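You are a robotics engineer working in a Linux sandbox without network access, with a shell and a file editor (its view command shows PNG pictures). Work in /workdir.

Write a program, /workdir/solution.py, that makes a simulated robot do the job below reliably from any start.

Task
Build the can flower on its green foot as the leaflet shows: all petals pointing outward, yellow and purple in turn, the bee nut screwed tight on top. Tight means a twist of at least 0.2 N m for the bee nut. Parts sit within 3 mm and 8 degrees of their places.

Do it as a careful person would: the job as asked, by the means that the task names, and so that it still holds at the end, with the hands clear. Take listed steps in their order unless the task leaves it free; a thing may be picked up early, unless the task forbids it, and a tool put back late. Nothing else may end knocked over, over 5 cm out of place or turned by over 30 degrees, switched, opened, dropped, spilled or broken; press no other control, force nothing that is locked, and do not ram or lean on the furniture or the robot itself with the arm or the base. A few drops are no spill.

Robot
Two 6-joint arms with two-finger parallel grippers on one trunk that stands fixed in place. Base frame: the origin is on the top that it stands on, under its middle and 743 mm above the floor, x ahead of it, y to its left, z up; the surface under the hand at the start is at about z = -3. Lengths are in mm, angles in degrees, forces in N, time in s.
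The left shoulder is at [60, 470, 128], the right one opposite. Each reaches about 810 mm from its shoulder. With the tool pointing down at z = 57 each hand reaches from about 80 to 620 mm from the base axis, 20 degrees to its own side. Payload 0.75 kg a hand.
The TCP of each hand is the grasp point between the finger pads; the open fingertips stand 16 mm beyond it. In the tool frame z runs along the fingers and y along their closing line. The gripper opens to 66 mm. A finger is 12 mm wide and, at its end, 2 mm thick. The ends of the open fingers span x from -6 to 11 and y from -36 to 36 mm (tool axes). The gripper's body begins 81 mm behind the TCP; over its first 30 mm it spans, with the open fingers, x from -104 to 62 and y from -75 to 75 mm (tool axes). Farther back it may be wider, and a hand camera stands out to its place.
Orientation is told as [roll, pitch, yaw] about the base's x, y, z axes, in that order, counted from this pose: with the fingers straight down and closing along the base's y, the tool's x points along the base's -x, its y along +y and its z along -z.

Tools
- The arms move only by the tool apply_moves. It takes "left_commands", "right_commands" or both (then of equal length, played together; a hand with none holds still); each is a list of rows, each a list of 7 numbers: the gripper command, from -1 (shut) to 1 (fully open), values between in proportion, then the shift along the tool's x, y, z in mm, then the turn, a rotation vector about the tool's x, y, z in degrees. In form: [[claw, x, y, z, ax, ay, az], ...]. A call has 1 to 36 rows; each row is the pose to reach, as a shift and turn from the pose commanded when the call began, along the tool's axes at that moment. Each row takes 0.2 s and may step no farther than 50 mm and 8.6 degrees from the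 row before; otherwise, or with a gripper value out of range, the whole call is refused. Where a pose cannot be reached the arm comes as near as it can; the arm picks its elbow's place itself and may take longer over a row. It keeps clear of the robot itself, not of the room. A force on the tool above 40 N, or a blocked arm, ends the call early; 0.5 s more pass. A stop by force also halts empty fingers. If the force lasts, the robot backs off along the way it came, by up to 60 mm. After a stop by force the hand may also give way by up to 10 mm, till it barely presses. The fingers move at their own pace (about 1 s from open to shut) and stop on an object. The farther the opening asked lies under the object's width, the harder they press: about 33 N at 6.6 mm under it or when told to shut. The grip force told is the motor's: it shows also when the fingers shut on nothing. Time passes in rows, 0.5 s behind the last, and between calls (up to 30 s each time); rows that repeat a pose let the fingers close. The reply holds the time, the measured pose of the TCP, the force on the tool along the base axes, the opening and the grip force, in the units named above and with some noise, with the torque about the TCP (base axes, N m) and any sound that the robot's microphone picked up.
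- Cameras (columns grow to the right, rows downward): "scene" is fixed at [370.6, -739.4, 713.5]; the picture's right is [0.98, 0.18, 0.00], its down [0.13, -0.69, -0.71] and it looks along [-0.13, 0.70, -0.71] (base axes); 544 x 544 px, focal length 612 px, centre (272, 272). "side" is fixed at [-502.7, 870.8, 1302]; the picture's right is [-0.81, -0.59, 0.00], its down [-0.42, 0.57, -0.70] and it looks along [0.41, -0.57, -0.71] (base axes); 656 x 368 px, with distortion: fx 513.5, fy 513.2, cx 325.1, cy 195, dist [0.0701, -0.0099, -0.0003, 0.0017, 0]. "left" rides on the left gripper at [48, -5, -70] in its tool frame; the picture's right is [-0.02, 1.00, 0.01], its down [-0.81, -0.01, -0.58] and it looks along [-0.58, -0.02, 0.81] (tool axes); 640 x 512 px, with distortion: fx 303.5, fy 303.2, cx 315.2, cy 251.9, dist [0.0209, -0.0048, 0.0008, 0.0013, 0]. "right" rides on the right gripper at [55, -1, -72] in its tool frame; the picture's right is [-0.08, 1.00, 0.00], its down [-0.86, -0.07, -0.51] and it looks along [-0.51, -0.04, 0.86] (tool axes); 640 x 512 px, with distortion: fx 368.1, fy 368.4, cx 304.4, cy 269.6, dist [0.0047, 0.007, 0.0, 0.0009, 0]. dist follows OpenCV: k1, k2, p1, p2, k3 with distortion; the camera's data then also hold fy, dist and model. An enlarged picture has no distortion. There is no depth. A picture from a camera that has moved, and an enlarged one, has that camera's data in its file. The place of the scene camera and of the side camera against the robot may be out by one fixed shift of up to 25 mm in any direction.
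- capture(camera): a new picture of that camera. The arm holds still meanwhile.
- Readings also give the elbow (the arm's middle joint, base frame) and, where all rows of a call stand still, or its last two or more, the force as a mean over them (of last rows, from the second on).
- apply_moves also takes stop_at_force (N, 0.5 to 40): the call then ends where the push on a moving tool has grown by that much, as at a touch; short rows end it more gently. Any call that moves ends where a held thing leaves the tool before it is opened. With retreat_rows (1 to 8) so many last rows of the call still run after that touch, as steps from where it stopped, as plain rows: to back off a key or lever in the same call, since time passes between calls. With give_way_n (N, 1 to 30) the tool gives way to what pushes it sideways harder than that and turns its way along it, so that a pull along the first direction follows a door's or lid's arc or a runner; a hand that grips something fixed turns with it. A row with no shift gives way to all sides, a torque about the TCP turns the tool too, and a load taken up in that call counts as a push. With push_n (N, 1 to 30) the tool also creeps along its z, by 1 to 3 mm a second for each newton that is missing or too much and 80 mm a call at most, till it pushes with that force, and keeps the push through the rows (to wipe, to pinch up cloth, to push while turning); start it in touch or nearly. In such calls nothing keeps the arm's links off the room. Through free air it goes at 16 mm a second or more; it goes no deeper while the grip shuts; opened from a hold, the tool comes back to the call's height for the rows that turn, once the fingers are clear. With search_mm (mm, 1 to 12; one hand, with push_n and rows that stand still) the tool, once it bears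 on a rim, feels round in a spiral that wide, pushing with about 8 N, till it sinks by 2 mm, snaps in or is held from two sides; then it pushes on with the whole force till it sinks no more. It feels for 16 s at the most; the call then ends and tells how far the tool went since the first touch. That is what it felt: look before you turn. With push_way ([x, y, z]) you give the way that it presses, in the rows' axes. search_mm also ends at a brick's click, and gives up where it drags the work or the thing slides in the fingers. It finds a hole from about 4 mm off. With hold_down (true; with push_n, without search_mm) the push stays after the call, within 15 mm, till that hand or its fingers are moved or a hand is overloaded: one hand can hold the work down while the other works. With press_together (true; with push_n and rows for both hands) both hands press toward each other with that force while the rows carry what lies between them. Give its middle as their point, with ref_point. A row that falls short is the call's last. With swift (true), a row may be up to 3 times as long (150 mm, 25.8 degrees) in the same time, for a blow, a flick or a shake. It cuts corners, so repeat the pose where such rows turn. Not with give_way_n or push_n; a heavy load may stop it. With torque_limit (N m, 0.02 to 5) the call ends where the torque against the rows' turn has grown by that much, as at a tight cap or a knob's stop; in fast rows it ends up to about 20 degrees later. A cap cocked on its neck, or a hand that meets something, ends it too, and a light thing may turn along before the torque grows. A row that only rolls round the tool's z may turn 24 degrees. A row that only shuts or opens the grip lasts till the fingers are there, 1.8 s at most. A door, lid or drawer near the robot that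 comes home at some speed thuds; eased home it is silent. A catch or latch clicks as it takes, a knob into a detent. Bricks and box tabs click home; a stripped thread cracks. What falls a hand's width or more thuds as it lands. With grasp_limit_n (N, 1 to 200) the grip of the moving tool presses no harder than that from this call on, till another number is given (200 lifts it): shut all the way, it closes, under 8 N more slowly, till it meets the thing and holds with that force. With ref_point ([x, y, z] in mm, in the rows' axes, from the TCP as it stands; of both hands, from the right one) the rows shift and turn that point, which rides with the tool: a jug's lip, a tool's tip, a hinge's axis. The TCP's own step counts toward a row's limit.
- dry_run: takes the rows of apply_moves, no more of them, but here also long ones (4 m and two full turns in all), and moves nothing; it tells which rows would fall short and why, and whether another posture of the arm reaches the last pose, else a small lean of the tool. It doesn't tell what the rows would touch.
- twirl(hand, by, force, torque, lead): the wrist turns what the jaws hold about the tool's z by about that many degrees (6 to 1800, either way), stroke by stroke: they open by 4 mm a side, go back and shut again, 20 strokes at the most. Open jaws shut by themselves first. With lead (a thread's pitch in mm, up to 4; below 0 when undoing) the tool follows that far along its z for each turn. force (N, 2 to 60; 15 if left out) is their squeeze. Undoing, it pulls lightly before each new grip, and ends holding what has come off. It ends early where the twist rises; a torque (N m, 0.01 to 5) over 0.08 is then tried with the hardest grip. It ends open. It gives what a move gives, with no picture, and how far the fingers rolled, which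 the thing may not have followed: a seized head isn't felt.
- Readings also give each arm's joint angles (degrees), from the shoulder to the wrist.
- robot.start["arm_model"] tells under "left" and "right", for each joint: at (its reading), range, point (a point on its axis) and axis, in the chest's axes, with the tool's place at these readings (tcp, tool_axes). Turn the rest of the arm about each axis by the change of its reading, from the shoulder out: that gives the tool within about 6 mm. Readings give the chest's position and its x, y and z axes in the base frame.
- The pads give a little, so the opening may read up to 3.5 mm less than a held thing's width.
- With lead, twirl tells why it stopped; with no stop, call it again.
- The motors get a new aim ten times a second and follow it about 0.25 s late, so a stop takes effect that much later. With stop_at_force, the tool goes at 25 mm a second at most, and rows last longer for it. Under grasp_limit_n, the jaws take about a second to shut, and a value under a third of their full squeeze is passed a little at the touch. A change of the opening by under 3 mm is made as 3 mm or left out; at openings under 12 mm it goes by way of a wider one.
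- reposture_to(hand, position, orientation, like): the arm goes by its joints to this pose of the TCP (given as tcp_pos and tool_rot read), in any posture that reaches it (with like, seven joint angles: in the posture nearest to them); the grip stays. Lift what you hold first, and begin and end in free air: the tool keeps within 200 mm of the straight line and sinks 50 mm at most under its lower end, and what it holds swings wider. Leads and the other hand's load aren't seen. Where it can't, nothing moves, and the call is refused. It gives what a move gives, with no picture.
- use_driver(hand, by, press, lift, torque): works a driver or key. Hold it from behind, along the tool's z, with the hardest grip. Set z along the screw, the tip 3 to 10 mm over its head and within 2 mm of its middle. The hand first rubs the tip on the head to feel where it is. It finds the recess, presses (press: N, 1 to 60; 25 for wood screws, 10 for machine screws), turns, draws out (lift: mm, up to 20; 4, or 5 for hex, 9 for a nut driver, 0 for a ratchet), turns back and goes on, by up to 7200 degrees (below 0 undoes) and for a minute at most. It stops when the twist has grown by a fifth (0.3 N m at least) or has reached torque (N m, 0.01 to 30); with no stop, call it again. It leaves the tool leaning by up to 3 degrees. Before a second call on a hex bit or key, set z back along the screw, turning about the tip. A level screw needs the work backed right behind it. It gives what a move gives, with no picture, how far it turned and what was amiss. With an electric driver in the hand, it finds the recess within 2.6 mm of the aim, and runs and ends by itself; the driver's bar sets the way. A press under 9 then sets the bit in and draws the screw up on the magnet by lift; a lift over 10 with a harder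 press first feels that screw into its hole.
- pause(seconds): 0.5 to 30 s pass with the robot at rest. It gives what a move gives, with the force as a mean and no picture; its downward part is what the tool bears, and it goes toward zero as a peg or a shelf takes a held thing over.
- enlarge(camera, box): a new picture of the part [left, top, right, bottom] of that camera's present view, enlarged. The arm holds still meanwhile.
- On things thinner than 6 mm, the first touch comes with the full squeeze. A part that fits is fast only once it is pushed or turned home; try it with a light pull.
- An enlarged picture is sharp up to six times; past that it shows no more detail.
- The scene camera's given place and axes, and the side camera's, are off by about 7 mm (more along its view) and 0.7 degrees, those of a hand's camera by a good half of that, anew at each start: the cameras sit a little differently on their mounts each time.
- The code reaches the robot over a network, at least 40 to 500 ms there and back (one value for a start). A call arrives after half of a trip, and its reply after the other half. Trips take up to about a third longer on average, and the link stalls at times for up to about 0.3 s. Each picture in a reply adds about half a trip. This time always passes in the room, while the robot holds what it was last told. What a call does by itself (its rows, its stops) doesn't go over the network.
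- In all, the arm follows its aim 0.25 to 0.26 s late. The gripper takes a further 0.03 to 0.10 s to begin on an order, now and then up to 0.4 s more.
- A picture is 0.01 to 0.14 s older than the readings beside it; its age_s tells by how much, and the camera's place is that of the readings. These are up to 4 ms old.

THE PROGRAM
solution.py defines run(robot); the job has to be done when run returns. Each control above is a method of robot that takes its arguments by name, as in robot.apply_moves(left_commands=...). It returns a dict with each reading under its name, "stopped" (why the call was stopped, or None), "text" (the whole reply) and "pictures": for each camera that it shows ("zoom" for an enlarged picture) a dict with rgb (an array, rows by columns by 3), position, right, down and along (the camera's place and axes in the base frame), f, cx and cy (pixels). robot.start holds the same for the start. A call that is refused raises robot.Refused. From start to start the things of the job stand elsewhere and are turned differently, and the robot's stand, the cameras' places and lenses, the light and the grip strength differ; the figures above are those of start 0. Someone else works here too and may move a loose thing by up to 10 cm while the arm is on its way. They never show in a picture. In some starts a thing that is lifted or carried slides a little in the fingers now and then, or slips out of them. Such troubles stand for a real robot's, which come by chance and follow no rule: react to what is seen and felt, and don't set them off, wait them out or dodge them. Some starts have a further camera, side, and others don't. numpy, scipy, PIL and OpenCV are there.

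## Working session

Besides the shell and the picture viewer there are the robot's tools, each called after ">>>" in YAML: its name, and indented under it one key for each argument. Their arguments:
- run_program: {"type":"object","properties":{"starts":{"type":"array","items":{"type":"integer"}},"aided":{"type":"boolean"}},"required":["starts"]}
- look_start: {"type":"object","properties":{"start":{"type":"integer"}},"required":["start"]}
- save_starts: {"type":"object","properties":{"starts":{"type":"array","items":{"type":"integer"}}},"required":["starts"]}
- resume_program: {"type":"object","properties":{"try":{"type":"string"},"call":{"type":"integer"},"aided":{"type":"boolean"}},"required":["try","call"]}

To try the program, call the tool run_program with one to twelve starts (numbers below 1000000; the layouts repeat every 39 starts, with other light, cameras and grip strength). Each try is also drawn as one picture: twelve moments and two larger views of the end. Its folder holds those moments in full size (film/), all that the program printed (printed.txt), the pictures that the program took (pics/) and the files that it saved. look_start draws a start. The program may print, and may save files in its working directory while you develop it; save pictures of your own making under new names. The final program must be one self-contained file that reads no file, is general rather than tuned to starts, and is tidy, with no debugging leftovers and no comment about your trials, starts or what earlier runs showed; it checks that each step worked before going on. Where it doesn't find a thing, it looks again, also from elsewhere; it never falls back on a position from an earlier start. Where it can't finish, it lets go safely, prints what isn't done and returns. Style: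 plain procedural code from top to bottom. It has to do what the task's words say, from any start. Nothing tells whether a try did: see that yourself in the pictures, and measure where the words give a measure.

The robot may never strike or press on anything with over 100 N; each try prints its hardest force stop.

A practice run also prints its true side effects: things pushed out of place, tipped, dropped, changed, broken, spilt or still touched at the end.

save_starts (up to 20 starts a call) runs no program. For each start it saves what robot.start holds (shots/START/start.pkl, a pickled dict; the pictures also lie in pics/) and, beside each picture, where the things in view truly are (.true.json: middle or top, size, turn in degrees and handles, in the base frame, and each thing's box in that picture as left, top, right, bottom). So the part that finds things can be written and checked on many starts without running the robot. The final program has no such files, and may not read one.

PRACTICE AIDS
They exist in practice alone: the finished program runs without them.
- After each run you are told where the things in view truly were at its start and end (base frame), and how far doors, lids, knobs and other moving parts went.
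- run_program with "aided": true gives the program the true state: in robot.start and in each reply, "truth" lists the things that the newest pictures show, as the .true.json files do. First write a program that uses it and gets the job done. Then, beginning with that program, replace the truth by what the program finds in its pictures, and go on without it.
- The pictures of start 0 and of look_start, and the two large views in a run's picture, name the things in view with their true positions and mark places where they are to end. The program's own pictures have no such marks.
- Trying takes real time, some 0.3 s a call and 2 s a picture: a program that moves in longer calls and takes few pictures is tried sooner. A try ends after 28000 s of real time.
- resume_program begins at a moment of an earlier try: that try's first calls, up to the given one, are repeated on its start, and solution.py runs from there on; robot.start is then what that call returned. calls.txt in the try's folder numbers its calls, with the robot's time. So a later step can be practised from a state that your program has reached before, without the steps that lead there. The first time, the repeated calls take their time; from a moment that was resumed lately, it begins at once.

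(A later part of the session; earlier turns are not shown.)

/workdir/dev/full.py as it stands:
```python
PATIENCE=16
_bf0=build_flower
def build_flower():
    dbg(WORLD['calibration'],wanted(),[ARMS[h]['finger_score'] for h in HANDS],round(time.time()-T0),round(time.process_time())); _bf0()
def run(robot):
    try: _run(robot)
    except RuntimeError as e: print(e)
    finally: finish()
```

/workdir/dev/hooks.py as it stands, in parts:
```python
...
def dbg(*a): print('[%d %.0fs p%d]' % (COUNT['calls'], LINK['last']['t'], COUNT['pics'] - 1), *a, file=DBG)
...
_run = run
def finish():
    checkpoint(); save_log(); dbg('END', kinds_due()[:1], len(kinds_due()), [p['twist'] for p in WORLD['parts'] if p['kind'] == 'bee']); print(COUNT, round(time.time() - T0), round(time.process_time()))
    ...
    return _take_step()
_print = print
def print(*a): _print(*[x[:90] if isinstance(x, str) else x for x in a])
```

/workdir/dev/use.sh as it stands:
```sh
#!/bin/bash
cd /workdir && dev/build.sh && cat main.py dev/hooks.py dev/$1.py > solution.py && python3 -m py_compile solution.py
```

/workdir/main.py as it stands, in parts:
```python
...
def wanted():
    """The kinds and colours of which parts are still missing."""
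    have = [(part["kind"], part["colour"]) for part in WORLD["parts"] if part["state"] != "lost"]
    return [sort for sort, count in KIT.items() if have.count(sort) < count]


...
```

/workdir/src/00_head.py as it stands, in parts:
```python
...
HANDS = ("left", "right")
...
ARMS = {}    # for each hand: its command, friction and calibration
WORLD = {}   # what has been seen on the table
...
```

```bash
cd /workdir && python3 - <<'E'
s=open('dev/hooks.py').read()
i=s.index('_print = print')
open('dev/hooks.py','w').write(s[:i])
open('dev/full.py','w').write('''PATIENCE=16
_bf0=build_flower
def build_flower():
    dbg(WORLD['calibration'],wanted(),[ARMS[h]['finger_score'] for h in HANDS],round(time.time()-T0),round(time.process_time())); _bf0()
def run(robot):
    try: _run(robot)
    except Exception as e: print(repr(e)[:100]); DBG.write(traceback.format_exc())
    finally: finish()
''')
E
dev/use.sh full; cat src/00_head.py src/10_arm.py
```

```text
"""Builds the can flower with two arms and their hand cameras.

Lengths are in mm and angles in degrees. Poses are 4 x 4 matrices, in the base frame unless told otherwise.
"""
import itertools

import cv2
import numpy as np
from numpy.linalg import inv, norm
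from scipy.spatial import ConvexHull, cKDTree
from scipy.spatial.transform import Rotation

HANDS = ("left", "right")
UP = np.array([0.0, 0.0, 1.0])

LINK = {}    # the robot and its latest readings
ARMS = {}    # for each hand: its command, friction and calibration
WORLD = {}   # what has been seen on the table
SHAPES = {}  # the models of the parts, at their present size


class Setback(Exception):
    """A step did not work; it may be tried again."""


def attempt(step, *arguments):
    """Takes a step, and tells of a setback in it. Pictures that make no sense count as one."""
    try:
        step(*arguments)
    except (Setback, ValueError, IndexError, cv2.error) as setback:
        print(f"Setback: {setback}.")


# ---------------------------------------------------------------- geometry

def rot(vector):
    return Rotation.from_rotvec(np.radians(vector)).as_matrix()


def rot_vector(matrix):
    return np.degrees(Rotation.from_matrix(matrix).as_rotvec())


def frame(matrix=None, place=(0, 0, 0)):
    pose = np.eye(4)
    if matrix is not None:
        pose[:3, :3] = matrix
    pose[:3, 3] = place
    return pose


def shift(x=0.0, y=0.0, z=0.0):
    return frame(None, (x, y, z))


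def turn(axis, angle):
    """A turn about "x", "y" or "z"."""
    i, j = {"x": (1, 2), "y": (2, 0), "z": (0, 1)}[axis]
    pose = np.eye(4)
    pose[i, i] = pose[j, j] = np.cos(np.radians(angle))
    pose[j, i] = np.sin(np.radians(angle))
    pose[i, j] = -pose[j, i]
    return pose


def nudge(six):
    return frame(rot(six[3:6]), six[:3])


def six_of(pose):
    return np.r_[pose[:3, 3], rot_vector(pose[:3, :3])]


def moved(pose, points):
    return np.asarray(points) @ pose[:3, :3].T + pose[:3, 3]


def unit(vector):
    return vector / (norm(vector, axis=-1, keepdims=True) + 1e-12)


def wrap(angle, period=360.0):
    return (angle + period / 2) % period - period / 2


def bearing(vector):
    return np.degrees(np.arctan2(vector[1], vector[0]))


def angle_between(a, b):
    return np.degrees(np.arctan2(norm(np.cross(a, b)), np.dot(a, b)))


def aligned(pose, axis):
    """The pose turned the shortest way about its origin till its z runs along the axis."""
    swing = unit(np.cross(pose[:3, 2], axis)) * angle_between(pose[:3, 2], axis)
    return frame(rot(swing) @ pose[:3, :3], pose[:3, 3])


def straight(start, end, step=12.0, swing=6.0):
    """Poses along the straight way from start (left out) to end."""
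    way, twist = end[:3, 3] - start[:3, 3], rot_vector(start[:3, :3].T @ end[:3, :3])
    count = max(1, int(np.ceil(max(norm(way) / step, norm(twist) / swing))))
    return [frame(start[:3, :3] @ rot(twist * t), start[:3, 3] + way * t) for t in np.arange(1, count + 1) / count]


# ---------------------------------------------------------------- the arms

JOINTS = [0, 1, 3, 4, 5, 6]
UPPER_ARM, FOREARM, HAND_LENGTH = np.array([59.55, 0.0, 300.0]), 300.0, 199.75
LOWEST = np.array([-165.0, -95.0, 26.0, -165.0, 14.0, -170.0])
HIGHEST = np.array([165.0, 66.0, 170.0, 165.0, 121.0, 170.0])
FULL_GAP = 66.0

# The joints stick and slip. For each: its shortest step, and the scatter of its stops.
LEAST_STEP = np.array([0.20, 0.25, 0.40, 0.30, 0.30, 0.30])
SCATTER = np.array([0.07, 0.10, 0.16, 0.11, 0.12, 0.13])
# By how much the joints' sag and friction differ from posture to posture.
WANDER = np.array([0.05, 0.15, 0.15, 0.10, 0.10, 0.10, 0.03, 0.10, 0.08, 0.05, 0.05, 0.05])
STIFFNESS = np.array([0.65, 3.9, 3.4, 1.15, 0.55, 0.15])  # N m for each degree
SHOULDER = np.eye(6)[1]


def set_up_arms(robot):
    LINK.update(robot=robot, last=robot.start)
    for hand in HANDS:
        model = robot.start["arm_model"][hand]
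        side = np.sign(model["axis"][0][2])
        ARMS[hand] = dict(
            shoulder=np.add(model["point"][1], np.round(robot.start["chest position"])),
            signs=np.array([side, 1, 1, side, 1, side]), offsets=np.zeros(6), gap=FULL_GAP, load=None,
            friction=np.zeros(12), shake=0.0, casts=[], finger_score=0.0)
        forget_command(hand)
        mount = inv(read_pose(hand)) @ camera_frame(robot.start["pictures"][hand])
        ARMS[hand].update(told_mount=mount, sighted_mount=mount, mount=mount, lens=lens_of(robot.start["pictures"][hand]))


def forget_command(hand):
    """Takes the commanded pose, which the robot does not tell, to lie somewhere near the one that is read."""
    ARMS[hand].update(command=read_pose(hand), doubt=np.diag(np.r_[5, 5, 7, 0.6, 0.6, 0.4, WANDER] ** 2))


def read_pose(hand):
    turned = Rotation.from_euler("xyz", LINK["last"][hand + "_tool_rot"], degrees=True).as_matrix()
    return frame(turned, LINK["last"][hand + "_tcp_pos"]) @ turn("y", 180)


def camera_frame(picture):
    axes = np.array([picture["right"], picture["down"], picture["along"]]).T
    return frame(Rotation.from_matrix(axes).as_matrix(), picture["position"])


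def lens_of(picture):
    return dict(focal=picture["f"], centre=np.array([picture["cx"], picture["cy"]]) - 0.5,
                size=np.array(np.shape(picture["rgb"])[1::-1]))


def other(hand):
    return HANDS[1 - HANDS.index(hand)]


def forward(hand, joints):
    q = joints * ARMS[hand]["signs"]
    elbow = shift(*ARMS[hand]["shoulder"]) @ turn("z", q[0]) @ turn("y", q[1]) @ shift(*UPPER_ARM)
    wrist = elbow @ turn("y", q[2]) @ shift(z=FOREARM) @ turn("z", q[3]) @ turn("y", q[4])
    return wrist @ turn("z", q[5]) @ shift(z=HAND_LENGTH)


def inverse(hand, poses):
    """The joint angles, elbow up, for one pose or for a stack of them."""
    poses = np.asarray(poses)
    x, y, z = np.moveaxis(poses[..., :3, 3] - HAND_LENGTH * poses[..., :3, 2] - ARMS[hand]["shoulder"], -1, 0)
    upper, crook = norm(UPPER_ARM), np.arctan2(UPPER_ARM[0], UPPER_ARM[2])
    bend = np.arccos(np.clip((x * x + y * y + z * z - upper ** 2 - FOREARM ** 2) / (2 * upper * FOREARM), -1, 1))
    waist = np.arctan2(y, x)
    lean = np.arctan2(np.hypot(x, y), z) - np.arctan2(FOREARM * np.sin(bend), upper + FOREARM * np.cos(bend))
    forearm = Rotation.from_euler("ZY", np.stack([waist, lean + bend], -1)).as_matrix()
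    rest = np.swapaxes(forearm, -1, -2) @ poses[..., :3, :3]
    joints = [waist, lean - crook, bend + crook, np.arctan2(rest[..., 1, 2], rest[..., 0, 2]),
              np.arccos(np.clip(rest[..., 2, 2], -1, 1)), np.arctan2(rest[..., 2, 1], -rest[..., 2, 0])]
    return np.degrees(np.stack(joints, -1)) * ARMS[hand]["signs"]


def joints_for(hand, poses):
    """The joint readings at which the tool truly has these poses."""
    return wrap(inverse(hand, poses) - ARMS[hand]["offsets"])


def pose_at(hand, joints):
    return forward(hand, joints + ARMS[hand]["offsets"])


def joint_room(joints):
    return np.minimum(joints - LOWEST, HIGHEST - joints).min(-1)


def jacobian(hand, joints):
    back = inv(forward(hand, joints))
    return np.stack([six_of(back @ forward(hand, joints + step)) * 100 for step in np.eye(6) / 100], 1)


def read_joints(hand):
    """The joint readings, made finer by the reading of the tool's pose."""
    joints = np.array(LINK["last"][hand + "_joint angles"])[JOINTS]
    slope = jacobian(hand, joints)
    rest = six_of(inv(forward(hand, joints)) @ read_pose(hand))
    return joints + np.linalg.solve(slope.T @ slope + np.eye(6), slope.T @ rest)


def tool_pose(hand):
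    return pose_at(hand, read_joints(hand))


def finger_gap(hand):
    return LINK["last"][hand + "_finger_gap"]


def coming_gap(hand):
    """The opening that the fingers have, or take with the next move."""
    return finger_gap(hand) if ARMS[hand]["load"] else ARMS[hand]["gap"]


def call(name, **arguments):
    try:
        reply = getattr(LINK["robot"], name)(**arguments)
    except LINK["robot"].Refused as refusal:
        raise Setback(f"{name} was refused: {refusal}") from None
    if "left_tcp_pos" in reply:
        LINK["last"] = reply
    return reply


def send(hand, poses, last_gap=None, **options):
    """Plays commanded poses as rows, and keeps track of where the command stands."""
    arm = ARMS[hand]
    gaps = [arm["gap"]] * (len(poses) - 1) + [arm["gap"] if last_gap is None else last_gap]
    for first in range(0, len(poses), 36):
        batch, back = list(zip(poses, gaps))[first:first + 36], inv(arm["command"])
        rows = [np.r_[2 * gap / FULL_GAP - 1, six_of(back @ pose)].tolist() for pose, gap in batch]
        reply = call("apply_moves", **{hand + "_commands": rows}, **options)
        arm["command"], arm["gap"] = batch[-1]
        if reply["stopped"] or "out of reach" in reply["text"]:
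            forget_command(hand)
            raise Setback(reply["stopped"] or "the arm fell short")


def order_for(hand, joints, way):
    """What to command for the joints to stop at these readings, each sliding the given way or left slack."""
    lean, crook, twist, bend = np.radians(joints[1:5])
    load = 0.15 * np.cos(lean) + 0.75 * np.sin(lean) + np.sin(lean + crook) * (0.45 + 0.15 * np.cos(bend)) \
        + 0.15 * np.cos(lean + crook) * np.sin(bend) * np.cos(twist)
    sag, drag = ARMS[hand]["friction"].reshape(2, 6) + [[0, 1.17 * load, 0.45, 0, 0, 0],
                                                        [0.1, 0.2 + 0.67 * abs(load), 0.4, 0.18, 0.2, 0.16]]
    return joints - sag + drag * way


def follow(hand, path, rest=1, free=True, **options):
    """Leads the joints along a path. The move is free if it is to touch nothing at its end."""
    arm, start = ARMS[hand], read_joints(hand)
    kept = np.r_[np.ones(6), np.full(12, np.exp(-norm(path[-1] - start) / 150 - 0.01))]
    arm["friction"] = arm["friction"] * kept[6:]
    arm["doubt"] = arm["doubt"] * np.outer(kept, kept) + np.diag(np.r_[np.zeros(6), WANDER] ** 2 * (1 - kept ** 2))
    reach, swing = (140.0, 24.0) if options.get("swift") else (48.0, 8.3)
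    stretch, poses, shake = np.zeros(6), [arm["command"]], arm["shake"]
    for joints, step in zip(path, np.diff([start, *path], axis=0)):
        stretch = np.where(step * stretch < 0, 0, stretch) + step
        pose = forward(hand, order_for(hand, joints, np.clip(stretch / 0.1, -1, 1)))
        shake = 0.6 * shake + 0.025 * norm((pose - poses[-1])[:3, 3])
        poses += straight(poses[-1], pose, reach, swing)
    arm["shake"] = shake
    send(hand, poses[1:] + poses[-1:] * rest, **options)
    if free and rest:
        slide = read_joints(hand) - path[-1] + stretch
        learn_friction(hand, np.where(np.abs(stretch) >= LEAST_STEP, np.sign(stretch), np.sign(slide) * (np.abs(slide) > 0.2)))


def learn_friction(hand, way):
    """Learns from where the sliding joints stopped how the command truly stands, and how they sag and drag."""
    arm, joints = ARMS[hand], read_joints(hand)
    orders = inverse(hand, [nudge(step) @ arm["command"] for step in np.eye(7, 6) / 100])
    slopes = np.c_[100 * wrap(orders[:6] - orders[6]).T, np.eye(6), -np.diag(way)] * np.abs(way)[:, None]
    miss = wrap(order_for(hand, joints, way) - orders[6]) * np.abs(way)
    shaking = np.diag(np.r_[np.full(3, 0.7 + arm["shake"]), np.zeros(15)] ** 2)
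    expected = slopes @ (arm["doubt"] + shaking) @ slopes.T + np.diag(SCATTER ** 2)
    gain = arm["doubt"] @ slopes.T @ inv(expected)
    change = gain @ miss / max(1.0, np.sqrt(miss @ inv(expected) @ miss) / 6)
    arm.update(command=nudge(change[:6]) @ arm["command"], friction=arm["friction"] + change[6:],
               doubt=arm["doubt"] - gain @ expected @ gain.T)


def glide(hand, goal, step=12.0, rest=1, free=True):
    """Moves the tool in a straight line."""
    path = joints_for(hand, straight(tool_pose(hand), goal, step))
    if joint_room(path).min() < -3 or np.abs(np.diff([read_joints(hand), *path], axis=0)).max() > 45:
        raise Setback("the way is out of reach")
    follow(hand, path, rest, free)


def step_joints(hand, change, free=True):
    """Moves some joints and leaves the others stuck. Too short a step takes a run-up."""
    start = read_joints(hand)
    run_up = start - 1.3 * LEAST_STEP * np.sign(change) * (np.abs(change) < LEAST_STEP)
    count = int(np.clip(np.abs(start + change - run_up).max() / 0.45, 1, 5))
    path = [run_up] * (2 if np.any(run_up != start) else 0)
    follow(hand, path + list(np.linspace(run_up, start + change, count + 1)[1:]), free=free)


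def sinking_way(hand, joints, point):
    """How a point that rides with the tool moves for one degree of the shoulder."""
    return moved(pose_at(hand, joints + SHOULDER / 2), point) - moved(pose_at(hand, joints - SHOULDER / 2), point)


def poised(hand, goal, point, rise):
    """The tool pose from which the shoulder alone lowers a point by so much to where the goal puts it."""
    joints = joints_for(hand, goal)
    return pose_at(hand, joints + SHOULDER * rise / sinking_way(hand, joints, point)[2])


def miss_of(hand, goal, point):
    """How far a point that rides with the tool lies from where the goal puts it."""
    return moved(tool_pose(hand), point) - moved(goal, point)


def aiming_errors(hand, joints, goal, point, across):
    """The errors across the shoulder's way, in height and in turn, as shares of what will do."""
    pose, way = pose_at(hand, joints), sinking_way(hand, joints, point)
    miss = moved(pose, point) - moved(goal, point)
    return np.r_[(miss - way * miss[2] / way[2])[:2] / across, miss[2] / 2.2, six_of(inv(goal) @ pose)[3:] / 2.0]


def settle(hand, goal, point, across, tries=10):
    """Brings a point that rides with the tool to where the goal puts it, by as few joints as will do."""
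    subsets = [np.array(subset) for subset in itertools.product((0, 1), repeat=6) if any(subset)]
    for number in range(tries):
        joints = read_joints(hand)
        errors = aiming_errors(hand, joints, goal, point, across)
        if max(norm(errors[:2]), abs(errors[2]), norm(errors[3:])) < 1 + 0.2 * max(number - 4, 0):
            return
        slopes = np.stack([aiming_errors(hand, joints + step, goal, point, across) - errors for step in np.eye(6) / 10], 1) * 10
        changes = [-np.linalg.solve(slopes.T @ slopes * np.outer(subset, subset) + 0.01 * np.eye(6), errors @ slopes * subset)
                   for subset in subsets]
        costs = [norm(errors + slopes @ change) ** 2 + norm(slopes * SCATTER * subset) ** 2
                 + 0.25 * np.sum(subset * (np.abs(change) < LEAST_STEP)) for subset, change in zip(subsets, changes)]
        step_joints(hand, changes[np.argmin(costs)] * subsets[np.argmin(costs)])
    raise Setback("the arm does not settle")


def dip(hand, goal, point, free=True):
    """Lowers a point that rides with the tool to the goal's height by the shoulder. Tells how far it stays short."""
    rate = sinking_way(hand, read_joints(hand), point)[2]
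    step_joints(hand, SHOULDER * -miss_of(hand, goal, point)[2] / rate, free)
    return miss_of(hand, goal, point)[2]


def set_gap(hand, gap):
    """Moves the fingers, with all joints left slack in the middles of their dead bands."""
    arm = ARMS[hand]
    slack = straight(arm["command"], forward(hand, order_for(hand, read_joints(hand), 0)), 48.0, 8.3)
    send(hand, slack + slack[-1:], last_gap=gap)


def swing_path(hand, start, end):
    """A straight way in joint space, in steps of one row."""
    poses = [forward(hand, start + (end - start) * t) for t in np.linspace(0, 1, 7)]
    steps = np.array([six_of(inv(a) @ b) for a, b in zip(poses, poses[1:])])
    count = int(6 * max(norm(steps[:, :3], axis=1).max() / 45, norm(steps[:, 3:], axis=1).max() / 16)) + 1
    return [start + (end - start) * t for t in np.arange(1, count + 1) / count]
```

```bash
cd /workdir && cat src/70_planning.py src/90_job.py
```

```text
# ---------------------------------------------------------------- choosing grasps, and places to take a new grasp

# For each kind: the width at which it is gripped, and the height of the fingertips on it.
GRIPS = {"bead": (18, 14), "leaves": (15.9, 4.5), "large disc": (20, 14.5), "spacer": (20, 5.5), "dome": (28, 3.6),
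         "small disc": (20, 14.5), "bee": (26, 4.5), "large petal": (11.8, 3.5), "small petal": (11.8, 3.5),
         "foot": (5.8, 62)}
# Leans of the tool from a part's axis, each with how far the fingertips' lower corner stays short of that axis.
LEANS = ((0, 5.1), (8, 4.6), (16, 3.8), (25, 3.0), (35, 2.2), (45, 1.5), (42, 3.3), (54, 1.9), (65, 0.4), (78, -1.7))
PLAY = 8.0
REGRASP_COST = 7.0


def grip_width(kind):
    return GRIPS[kind][0] * WORLD["scale"]


def grasp_of(azimuth, lean, short):
    """The tool's pose in a part's frame, with the fingertips' lower corners beside its origin."""
    side = -1 if lean < 0 else 1
    corner = FINGERTIP - [side * finger_section(0)[0], 0, 0]
    return turn("z", azimuth) @ shift(side * short) @ turn("y", 180 + lean) @ shift(*-corner)


def knob_height(kind, grasp):
    """How low the fingertips can take a petal's knob and still be clear of its blade and of the disc."""
    rim = [[x * half, side * (gap / 2 + setback), -back] for back in (0, 3, 7, 12, 20) for side in (-1, 1)
           for half, setback, thickness in [finger_section(back)] for x in np.linspace(-1, 1, 7)
           for gap in (grip_width(kind), grip_width(kind) + PLAY + 2 * thickness)]
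    x, y, z = moved(grasp, FINGERTIP + rim).T
    return max(3.3, (1.8 + 0.25 * x - z)[(x > 0) & (np.abs(y) < 2.5 + 0.5 * x)].max(initial=0))


def grasps_for(kind):
    """The grasps of a kind of part, and how awkward each is."""
    grasps, scale = [], WORLD["scale"]
    for azimuth, (lean, short) in itertools.product(range(0, 360, 15), [*LEANS, *np.multiply(LEANS[1:], [-1, 1])]):
        grasp, cost = grasp_of(azimuth, lean, short), (lean / 32) ** 2
        if "petal" in kind:
            height = knob_height(kind, grasp)
            contact = height + max(short, 0) * np.tan(np.radians(abs(lean)))
            if contact < 8.2 * scale:
                grasps.append((shift(z=height) @ grasp, cost + 0.35 * (contact - 3.3) ** 2))
            if azimuth % 180 == 90 and abs(lean) < 60:
                grasps.append((turn("x", 180) @ shift(z=1.6) @ grasp_of(azimuth, lean, min(short, 90 / max(abs(lean), 1) - 1)), 2.0))
        elif (40 if kind == "foot" else 0) <= abs(lean) < 60 and (kind != "leaves" or abs(wrap(azimuth, 180)) <= 30):
            grasps.append((shift(z=GRIPS[kind][1] * scale) @ grasp, cost))
            if kind in ("dome", "leaves") and abs(lean) > 30:
                grasps.append((shift(z=7) @ turn("x", 180) @ grasp, 2.0))
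    return np.array([grasp for grasp, _ in grasps]), np.array([cost for _, cost in grasps])


def tool_ways(place, grasps):
    """The tool poses that are passed on the way to and from a place, for each grasp."""
    tools = place["pose"] @ grasps
    ways = [shift(z=rise) @ tools for rise in place["rises"]]
    return ways + [ways[0] @ shift(z=-25)]


def reach_costs(place, grasps):
    """For each hand and grasp, how hard it is to reach a place; endless where it cannot be done."""
    costs = np.full((len(HANDS), len(grasps)), np.inf)
    steep = np.flatnonzero((place["pose"] @ grasps)[:, 2, 2] < (-0.995 if place.get("upright") else -0.15))
    for row, hand in zip(costs, HANDS if len(steep) else ()):
        joints = np.array([joints_for(hand, tools) for tools in tool_ways(place, grasps[steep])])
        room = np.where(np.ptp(joints, axis=0).max(1) < 70, joint_room(joints).min(0), 0)
        row[steep] = np.where(room > 3, place["cost"] + np.maximum(16 - room, 0) / 8, np.inf)
    return costs


def add_crowding(costs, place, grasps, gap, tree):
    """Raises the costs of the grasps at a place by how close to things they bring the arm."""
    for row, hand in zip(costs, HANDS):
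        room = np.where(np.isfinite(row), 2.0, 0.0)
        for tools in tool_ways(place, grasps):
            if (room > 0.6).any():
                room[room > 0.6] = np.minimum(room[room > 0.6], ease(hand, tools[room > 0.6], gap, tree))
        row += np.where(room > 0.6, 4 * np.maximum(1.6 - room, 0) ** 2, np.inf)


def free_spots(part, tree):
    """Some roomy spots on the table, apart from each other and not far from the part and the foot."""
    cells = GRID[::4, ::4].reshape(-1, 2)
    cells = cells[(cells[:, 0] > 90) & (cells[:, 0] < 480) & (np.abs(cells[:, 1]) < 600)]
    room = cKDTree(tree.data[:, :2], balanced_tree=False).query(cells)[0] - SHAPES[part["kind"]]["radius"]
    detour = norm(cells - part["pose"][:2, 3], axis=1) + norm(cells - foot()["pose"][:2, 3], axis=1)
    spots = []
    for i in np.argsort(detour / 25 - np.minimum(room, 35)):
        if room[i] > 8 and len(spots) < 7 and all(norm(cells[i] - spot) > 100 for spot in spots):
            spots.append(cells[i])
    return spots


def table_places(part, tree):
    """The poses in which a part may be put down for a new grasp."""
    shape = SHAPES[part["kind"]]
    rests = [rest for name, rest in shape["rests"].items()
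             if name != "on its tab" and rest[2, 2] > part["pose"][2, 2] - 0.6]
    places = []
    for spot, rest, yaw in itertools.product(free_spots(part, tree), rests, range(0, 360, 30)):
        pose = turn("z", yaw) @ rest
        pose = shift(*spot - moved(pose, shape["middle"])[:2], WORLD["table"]) @ pose
        places.append(dict(pose=pose, rises=(0.0, 20.0), cost=0.0))
        if part["pose"][2, 2] < -0.5 and abs(rest[2, 2]) < 0.5:
            places.append(dict(pose=pose, rises=(6.5, 20.0), cost=1.0))
    return places


def cheapest_chain(start, goals, stops, own):
    """The cheapest way from the start to a goal, by way of three stops at most.

    Gives its cost, the first grasp, and the places after the start, the goals being numbered before the stops.
    """
    values, choices = [goals.min(0)], [goals.argmin(0)]
    onward = []
    for _ in range(3 if len(stops) else 0):
        leaving = stops + own + values[-1]
        arriving = stops + leaving.min(1, keepdims=True) + REGRASP_COST
        onward.append(leaving.argmin(1))
        values.append(arriving.min(0))
        choices.append(arriving.argmin(0))
    totals = start + np.array(values)
    level, first = np.unravel_index(totals.argmin(), totals.shape)
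    chain, grasp = [], first
    for step in range(level, 0, -1):
        chain.append(len(goals) + choices[step][grasp])
        grasp = onward[step - 1][choices[step][grasp]]
    return totals.min(), first, chain + [choices[0][grasp]]


def start_costs(part, grasps, own, added=()):
    """For each hand and grasp, how hard it is to have the part so now. The last grasp is the present one."""
    if part["state"] == "held":
        costs = np.full((len(HANDS), len(grasps)), np.inf)
        costs[[ARMS[hand]["load"] is part for hand in HANDS], -1] = 0
        return costs
    place = dict(pose=part["pose"], rises=(max(0.3 - lowest_point(part), 0), 16.0), cost=0.0)
    costs = reach_costs(place, grasps) + own
    add_crowding(costs, place, grasps, grip_width(part["kind"]) + PLAY, obstacles(part, added))
    return costs + failure_costs(part, place, grasps)


def failure_costs(part, place, grasps):
    """Makes tool poses dearer that are like those with which something went wrong."""
    costs, tools = np.zeros((len(HANDS), len(grasps))), place["pose"] @ grasps
    for hand, failed in part["failed"]:
        alike = np.einsum("kij,ij->k", tools[:, :3, :3], failed[:3, :3]) > 2.75
        costs[HANDS.index(hand)] += 2.5 * alike * (norm(tools[:, :3, 3] - failed[:3, 3], axis=1) < 16)
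    return costs


def plan(part, goals, regrasp=True):
    """The next move toward one of the goals: its cost, hand, grasp and place; None if there is no way."""
    grasps, own = grasps_for(part["kind"])
    grasps, own = np.concatenate([grasps, [part.get("grasp", grasps[0])]]), np.r_[own, np.inf]
    tree, gap = obstacles(part), grip_width(part["kind"]) + PLAY
    start = start_costs(part, grasps, own).ravel()
    places, costs, checked, total = [], [], set(), np.inf
    for more in (lambda: goals, lambda: table_places(part, tree))[:1 + regrasp]:
        if total > start.min() + REGRASP_COST + 1 or not places:
            places += more()
            costs += [reach_costs(place, grasps) + failure_costs(part, place, grasps) for place in places[len(costs):]]
        while goals:
            table = np.reshape(costs, (len(costs), -1))
            total, first, chain = cheapest_chain(start, table[:len(goals)], table[len(goals):], np.tile(own, 2))
            if total == np.inf or checked.issuperset(chain):
                break
            for i in set(chain) - checked:
                add_crowding(costs[i], places[i], grasps, gap, tree)
                checked.add(i)
    if total == np.inf:
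        return None
    return dict(cost=total, hand=HANDS[first // len(grasps)], grasp=grasps[first % len(grasps)],
                place=places[chain[0]], steps=len(chain))


# ---------------------------------------------------------------- the flower, as it stands and as it is to be

SEAT_HEIGHT, PLATE_HEIGHT = 18.4, 10.0
SLOT_RADIUS = {"large disc": 34.0, "small disc": 28.0}
LONGEST_SLIDE = 36.0


def foot():
    return parts_that_are("built", kind="foot")[0]


def disc_for(petal):
    return next(part for part in parts_that_are("built") if PETAL_OF.get(part["kind"]) == petal["kind"])


def stacked():
    """The parts on the rod, from the lowest up."""
    return sorted((part for part in parts_that_are("built") if part["kind"] in STACK), key=lambda part: part["level"])


def anchor():
    """The part by which the flower is best located: its highest disc, or its foot."""
    return ([foot()] + [part for part in stacked() if part["kind"] in PETAL_OF])[-1]


def rod_top():
    return moved(foot()["pose"], UP * SHAPES["foot"]["height"])


def seat_height(level):
    return SEAT_HEIGHT * WORLD["scale"] + sum(SHAPES[kind]["height"] for kind in STACK[:level])


def rod_goals(level):
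    """The poses in which a part may sit on the rod: petals over the leaves, small petals between the large."""
    kind, seat = STACK[level], foot()["pose"][:3, 3] + UP * seat_height(level)
    guide, offset = {"large disc": ("leaves", 0), "small disc": ("large disc", 30)}.get(kind, ("none", 0))
    yaws = np.arange(0, 360, 15)
    for part in parts_that_are("built", kind=guide):
        yaws = bearing(part["pose"][:3, 0]) + offset + np.arange(0, 360, 60)
    top = rod_top()[2] - seat[2]
    rises = np.linspace(np.clip(top - 90, 0, LONGEST_SLIDE) + 10 * (kind == "leaves"), top + 8, 3)
    return [dict(pose=shift(*seat) @ turn("z", yaw), rises=rises, cost=0.0, level=level, upright=kind == "bee")
            for yaw in yaws]


def slot_pose(disc, number):
    return disc["pose"] @ turn("z", 60 * number) @ shift(*WORLD["scale"] * np.r_[SLOT_RADIUS[disc["kind"]], 0, PLATE_HEIGHT])


def slot_goals(disc, colour):
    """The empty slots of a disc that may take a petal of this colour: large petals take turns."""
    petals = parts_that_are("built", kind=PETAL_OF[disc["kind"]])
    numbers = set(range(6)) - {petal["slot"] for petal in petals}
    if petals and disc["kind"] == "large disc":
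        numbers = {number for number in numbers if (number - petals[0]["slot"]) % 2 == (colour != petals[0]["colour"])}
    return [dict(pose=slot_pose(disc, number), rises=(0.0, 18.0), cost=0.0, slot=number) for number in sorted(numbers)]


def flower_to_come(level):
    """Points on all that may stand out from the rod once it is filled up to this level."""
    clouds = []
    for below, kind in enumerate(STACK[:level]):
        pose = shift(*foot()["pose"][:3, 3] + UP * seat_height(below))
        clouds += [part_cloud(dict(kind=kind, pose=pose @ turn("z", yaw))) for yaw in range(0, 180 if kind == "leaves" else 1, 20)]
        if kind in PETAL_OF:
            clouds += [part_cloud(dict(kind=PETAL_OF[kind], pose=slot_pose(dict(kind=kind, pose=pose), number / 3)))
                       for number in range(18)]
    return clouds




# ---------------------------------------------------------------- the job

ORDER = ["foot"] + STACK[:4] + 6 * ["large petal"] + STACK[4:6] + 6 * ["small petal"] + STACK[6:]
PATIENCE = 40


def kinds_due():
    """The kinds of the parts that the flower still lacks, in the leaflet's order."""
    due = list(ORDER)
    for part in parts_that_are("built"):
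        if part["kind"] in due:
            due.remove(part["kind"])
    return due


def goals_for(part):
    return slot_goals(disc_for(part), part["colour"]) if "petal" in part["kind"] else rod_goals(len(stacked()))


def in_the_way(part):
    """Whether the flower will spread over this part, or hem it in, before its turn comes."""
    kind, pose = part["kind"], part["pose"]
    if kind == kinds_due()[0] or part["removals"] > 1 or norm((pose - foot()["pose"])[:2, 3]) > 220:
        return False
    level = max(level + ("petal" in kind) for level, ring in enumerate(STACK) if kind in (ring, PETAL_OF.get(ring)))
    flower = flower_to_come(level)
    if cKDTree(np.vstack(flower)[:, :2], balanced_tree=False).query(part_cloud(part)[::5, :2])[0].min() < 8:
        return True
    grasps, own = grasps_for(kind)
    return start_costs(part, grasps, own, flower).min() > start_costs(part, grasps, own).min() + 2.5


def free_of_flower(part):
    return obstacles(part, [circle(radius, 0, 90) + foot()["pose"][:3, 3] - 30 * UP for radius in (50, 80, 110)])


def next_move():
    """The part to deal with now, and its next move. Parts in the way go first, then those that lie awkwardly."""
    kind = kinds_due()[0]
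    if not parts_that_are("held") and kind in ("leaves", "large disc"):
        for part in filter(in_the_way, parts_that_are("loose")):
            move = plan(part, table_places(part, free_of_flower(part)), regrasp=False)
            if move:
                return part, move
    if not parts_that_are("held") and len(stacked()) < 3 and not nut_can_be_turned(rod_top()):
        move = foot_move()
        if move:
            return foot(), move
    parts = parts_that_are("held") or sorted(parts_that_are("loose", kind=kind), key=lambda part: (
        len(part["failed"]) // 3, part["pose"][2, 2] > 0.6, norm(part["pose"][:2, 3] - foot()["pose"][:2, 3])))
    for part in parts:
        move = plan(part, goals_for(part))
        if move:
            return part, move
        part["setbacks"] += 3
    raise Setback(f"there is no way to get a {kind} to its place")


def carry_out(part, move):
    """Makes one move with a part. If that fails, moves like it become dearer."""
    hand, place = move["hand"], move["place"]
    part["failed"].append((hand, (part if part["state"] == "loose" else place)["pose"] @ move["grasp"]))
    part["setbacks"] = part["setbacks"] + 1 if part["state"] == "held" else 0
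    if part["state"] == "loose":
        pick(hand, part, move["grasp"])
    elif part["kind"] == "foot":
        slide_foot(hand, move["grasp"], place)
    elif "slot" in place:
        plant(hand, part, place)
    elif "level" in place and part["kind"] == "bee":
        start_nut(hand, part)
    elif "level" in place:
        thread(hand, part, place)
    else:
        put_down(hand, part, place)
    part["failed"].pop()


def note_slip(hand):
    """Books that a part has left the fingers. Right over its place, it may have dropped into it."""
    part, tool = ARMS[hand]["load"], tool_pose(hand)
    ARMS[hand]["load"], pose = None, tool @ inv(part.pop("grasp"))
    part.update(state="lost", pose=pose)
    set_gap(hand, grip_width(part["kind"]) + PLAY)
    glide(hand, tool @ shift(z=-25), step=7, rest=0, free=False)
    for place in goals_for(part) if part["kind"] == kinds_due()[0] else ():
        if norm((place["pose"] - pose)[:2, 3]) < 6 and angle_between(place["pose"][:3, 0], pose[:3, 0]) < 7.5:
            part.update(state="built", pose=place["pose"], slot=place.get("slot"), level=place.get("level"))
            return confirm(hand, part, tool)
    raise Setback(f"the {part['kind']} has slipped out of the fingers")


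def give_up_search(kind):
    """A part that was let go in its place, and is found nowhere else, is taken to be hidden there."""
    for part in parts_that_are("lost", kind=kind):
        if "seat" in part:
            print(f"A {kind} could not be checked.")
            part.update(state="built", pose=part.pop("seat"), checked=len(ORDER) + 1)
            return
    raise Setback(f"no {kind} is found")


def unchecked_petals():
    """The petals of the highest disc that have not been seen in place since the last part was added."""
    count = len(parts_that_are("built"))
    return [petal for petal in parts_that_are("built", kind=PETAL_OF.get(anchor()["kind"], "none")) if petal["checked"] < count]


def take_step():
    """Does the next thing that is to be done."""
    kind = (kinds_due() + [None])[0]
    for hand in HANDS:
        part = ARMS[hand]["load"]
        if part and finger_gap(hand) < max(3.0, grip_width(part["kind"]) - 7):
            return note_slip(hand)
        if part and (part["kind"] != kind or part["setbacks"] > 3):
            part["removals"] += 1
            return set_aside(hand, free_of_flower(part))
    if not kind and stacked()[-1]["twist"] < TIGHT:
        return screw_nut(stacked()[-1])
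    if kind in ("spacer", "small disc", "dome", None) and unchecked_petals():
        return inspect(unchecked_petals())
    if not parts_that_are("held") and not search(kind) and not parts_that_are("loose", kind=kind):
        return give_up_search(kind)
    if kind == "foot":
        part = parts_that_are("loose", kind=kind)[0]
        return part.update(state="built", pose=levelled(kind, part["pose"]))
    return carry_out(*next_move())


def work_left():
    """What is still to be done, in words."""
    if kinds_due():
        return [f"a {kind} is not in its place" for kind in kinds_due()] + ["the nut is not tight"]
    return ["the nut is not tight"] * (stacked()[-1]["twist"] < TIGHT) or ["the last check"] * bool(unchecked_petals())


def build_flower():
    least, idle = len(work_left()), 0
    while work_left() and idle < PATIENCE:
        attempt(take_step)
        least, idle = min(least, len(work_left())), idle + 1 if len(work_left()) >= least else 0


def clear_hands():
    """Lays down what is still held, and parks the hands."""
    for hand in HANDS:
        if ARMS[hand]["load"]:
            attempt(set_aside, hand, free_of_flower(ARMS[hand]["load"]))
    for hand in HANDS:
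        attempt(travel, hand, PARKED)


def run(robot):
    begin(robot)
    survey()
    build_flower()
    clear_hands()
    if work_left():
        print(f"Not done: {', '.join(work_left())}.")
    else:
        print(f"The flower is built; the wrist read {stacked()[-1]['twist']} N m at the nut.")
```

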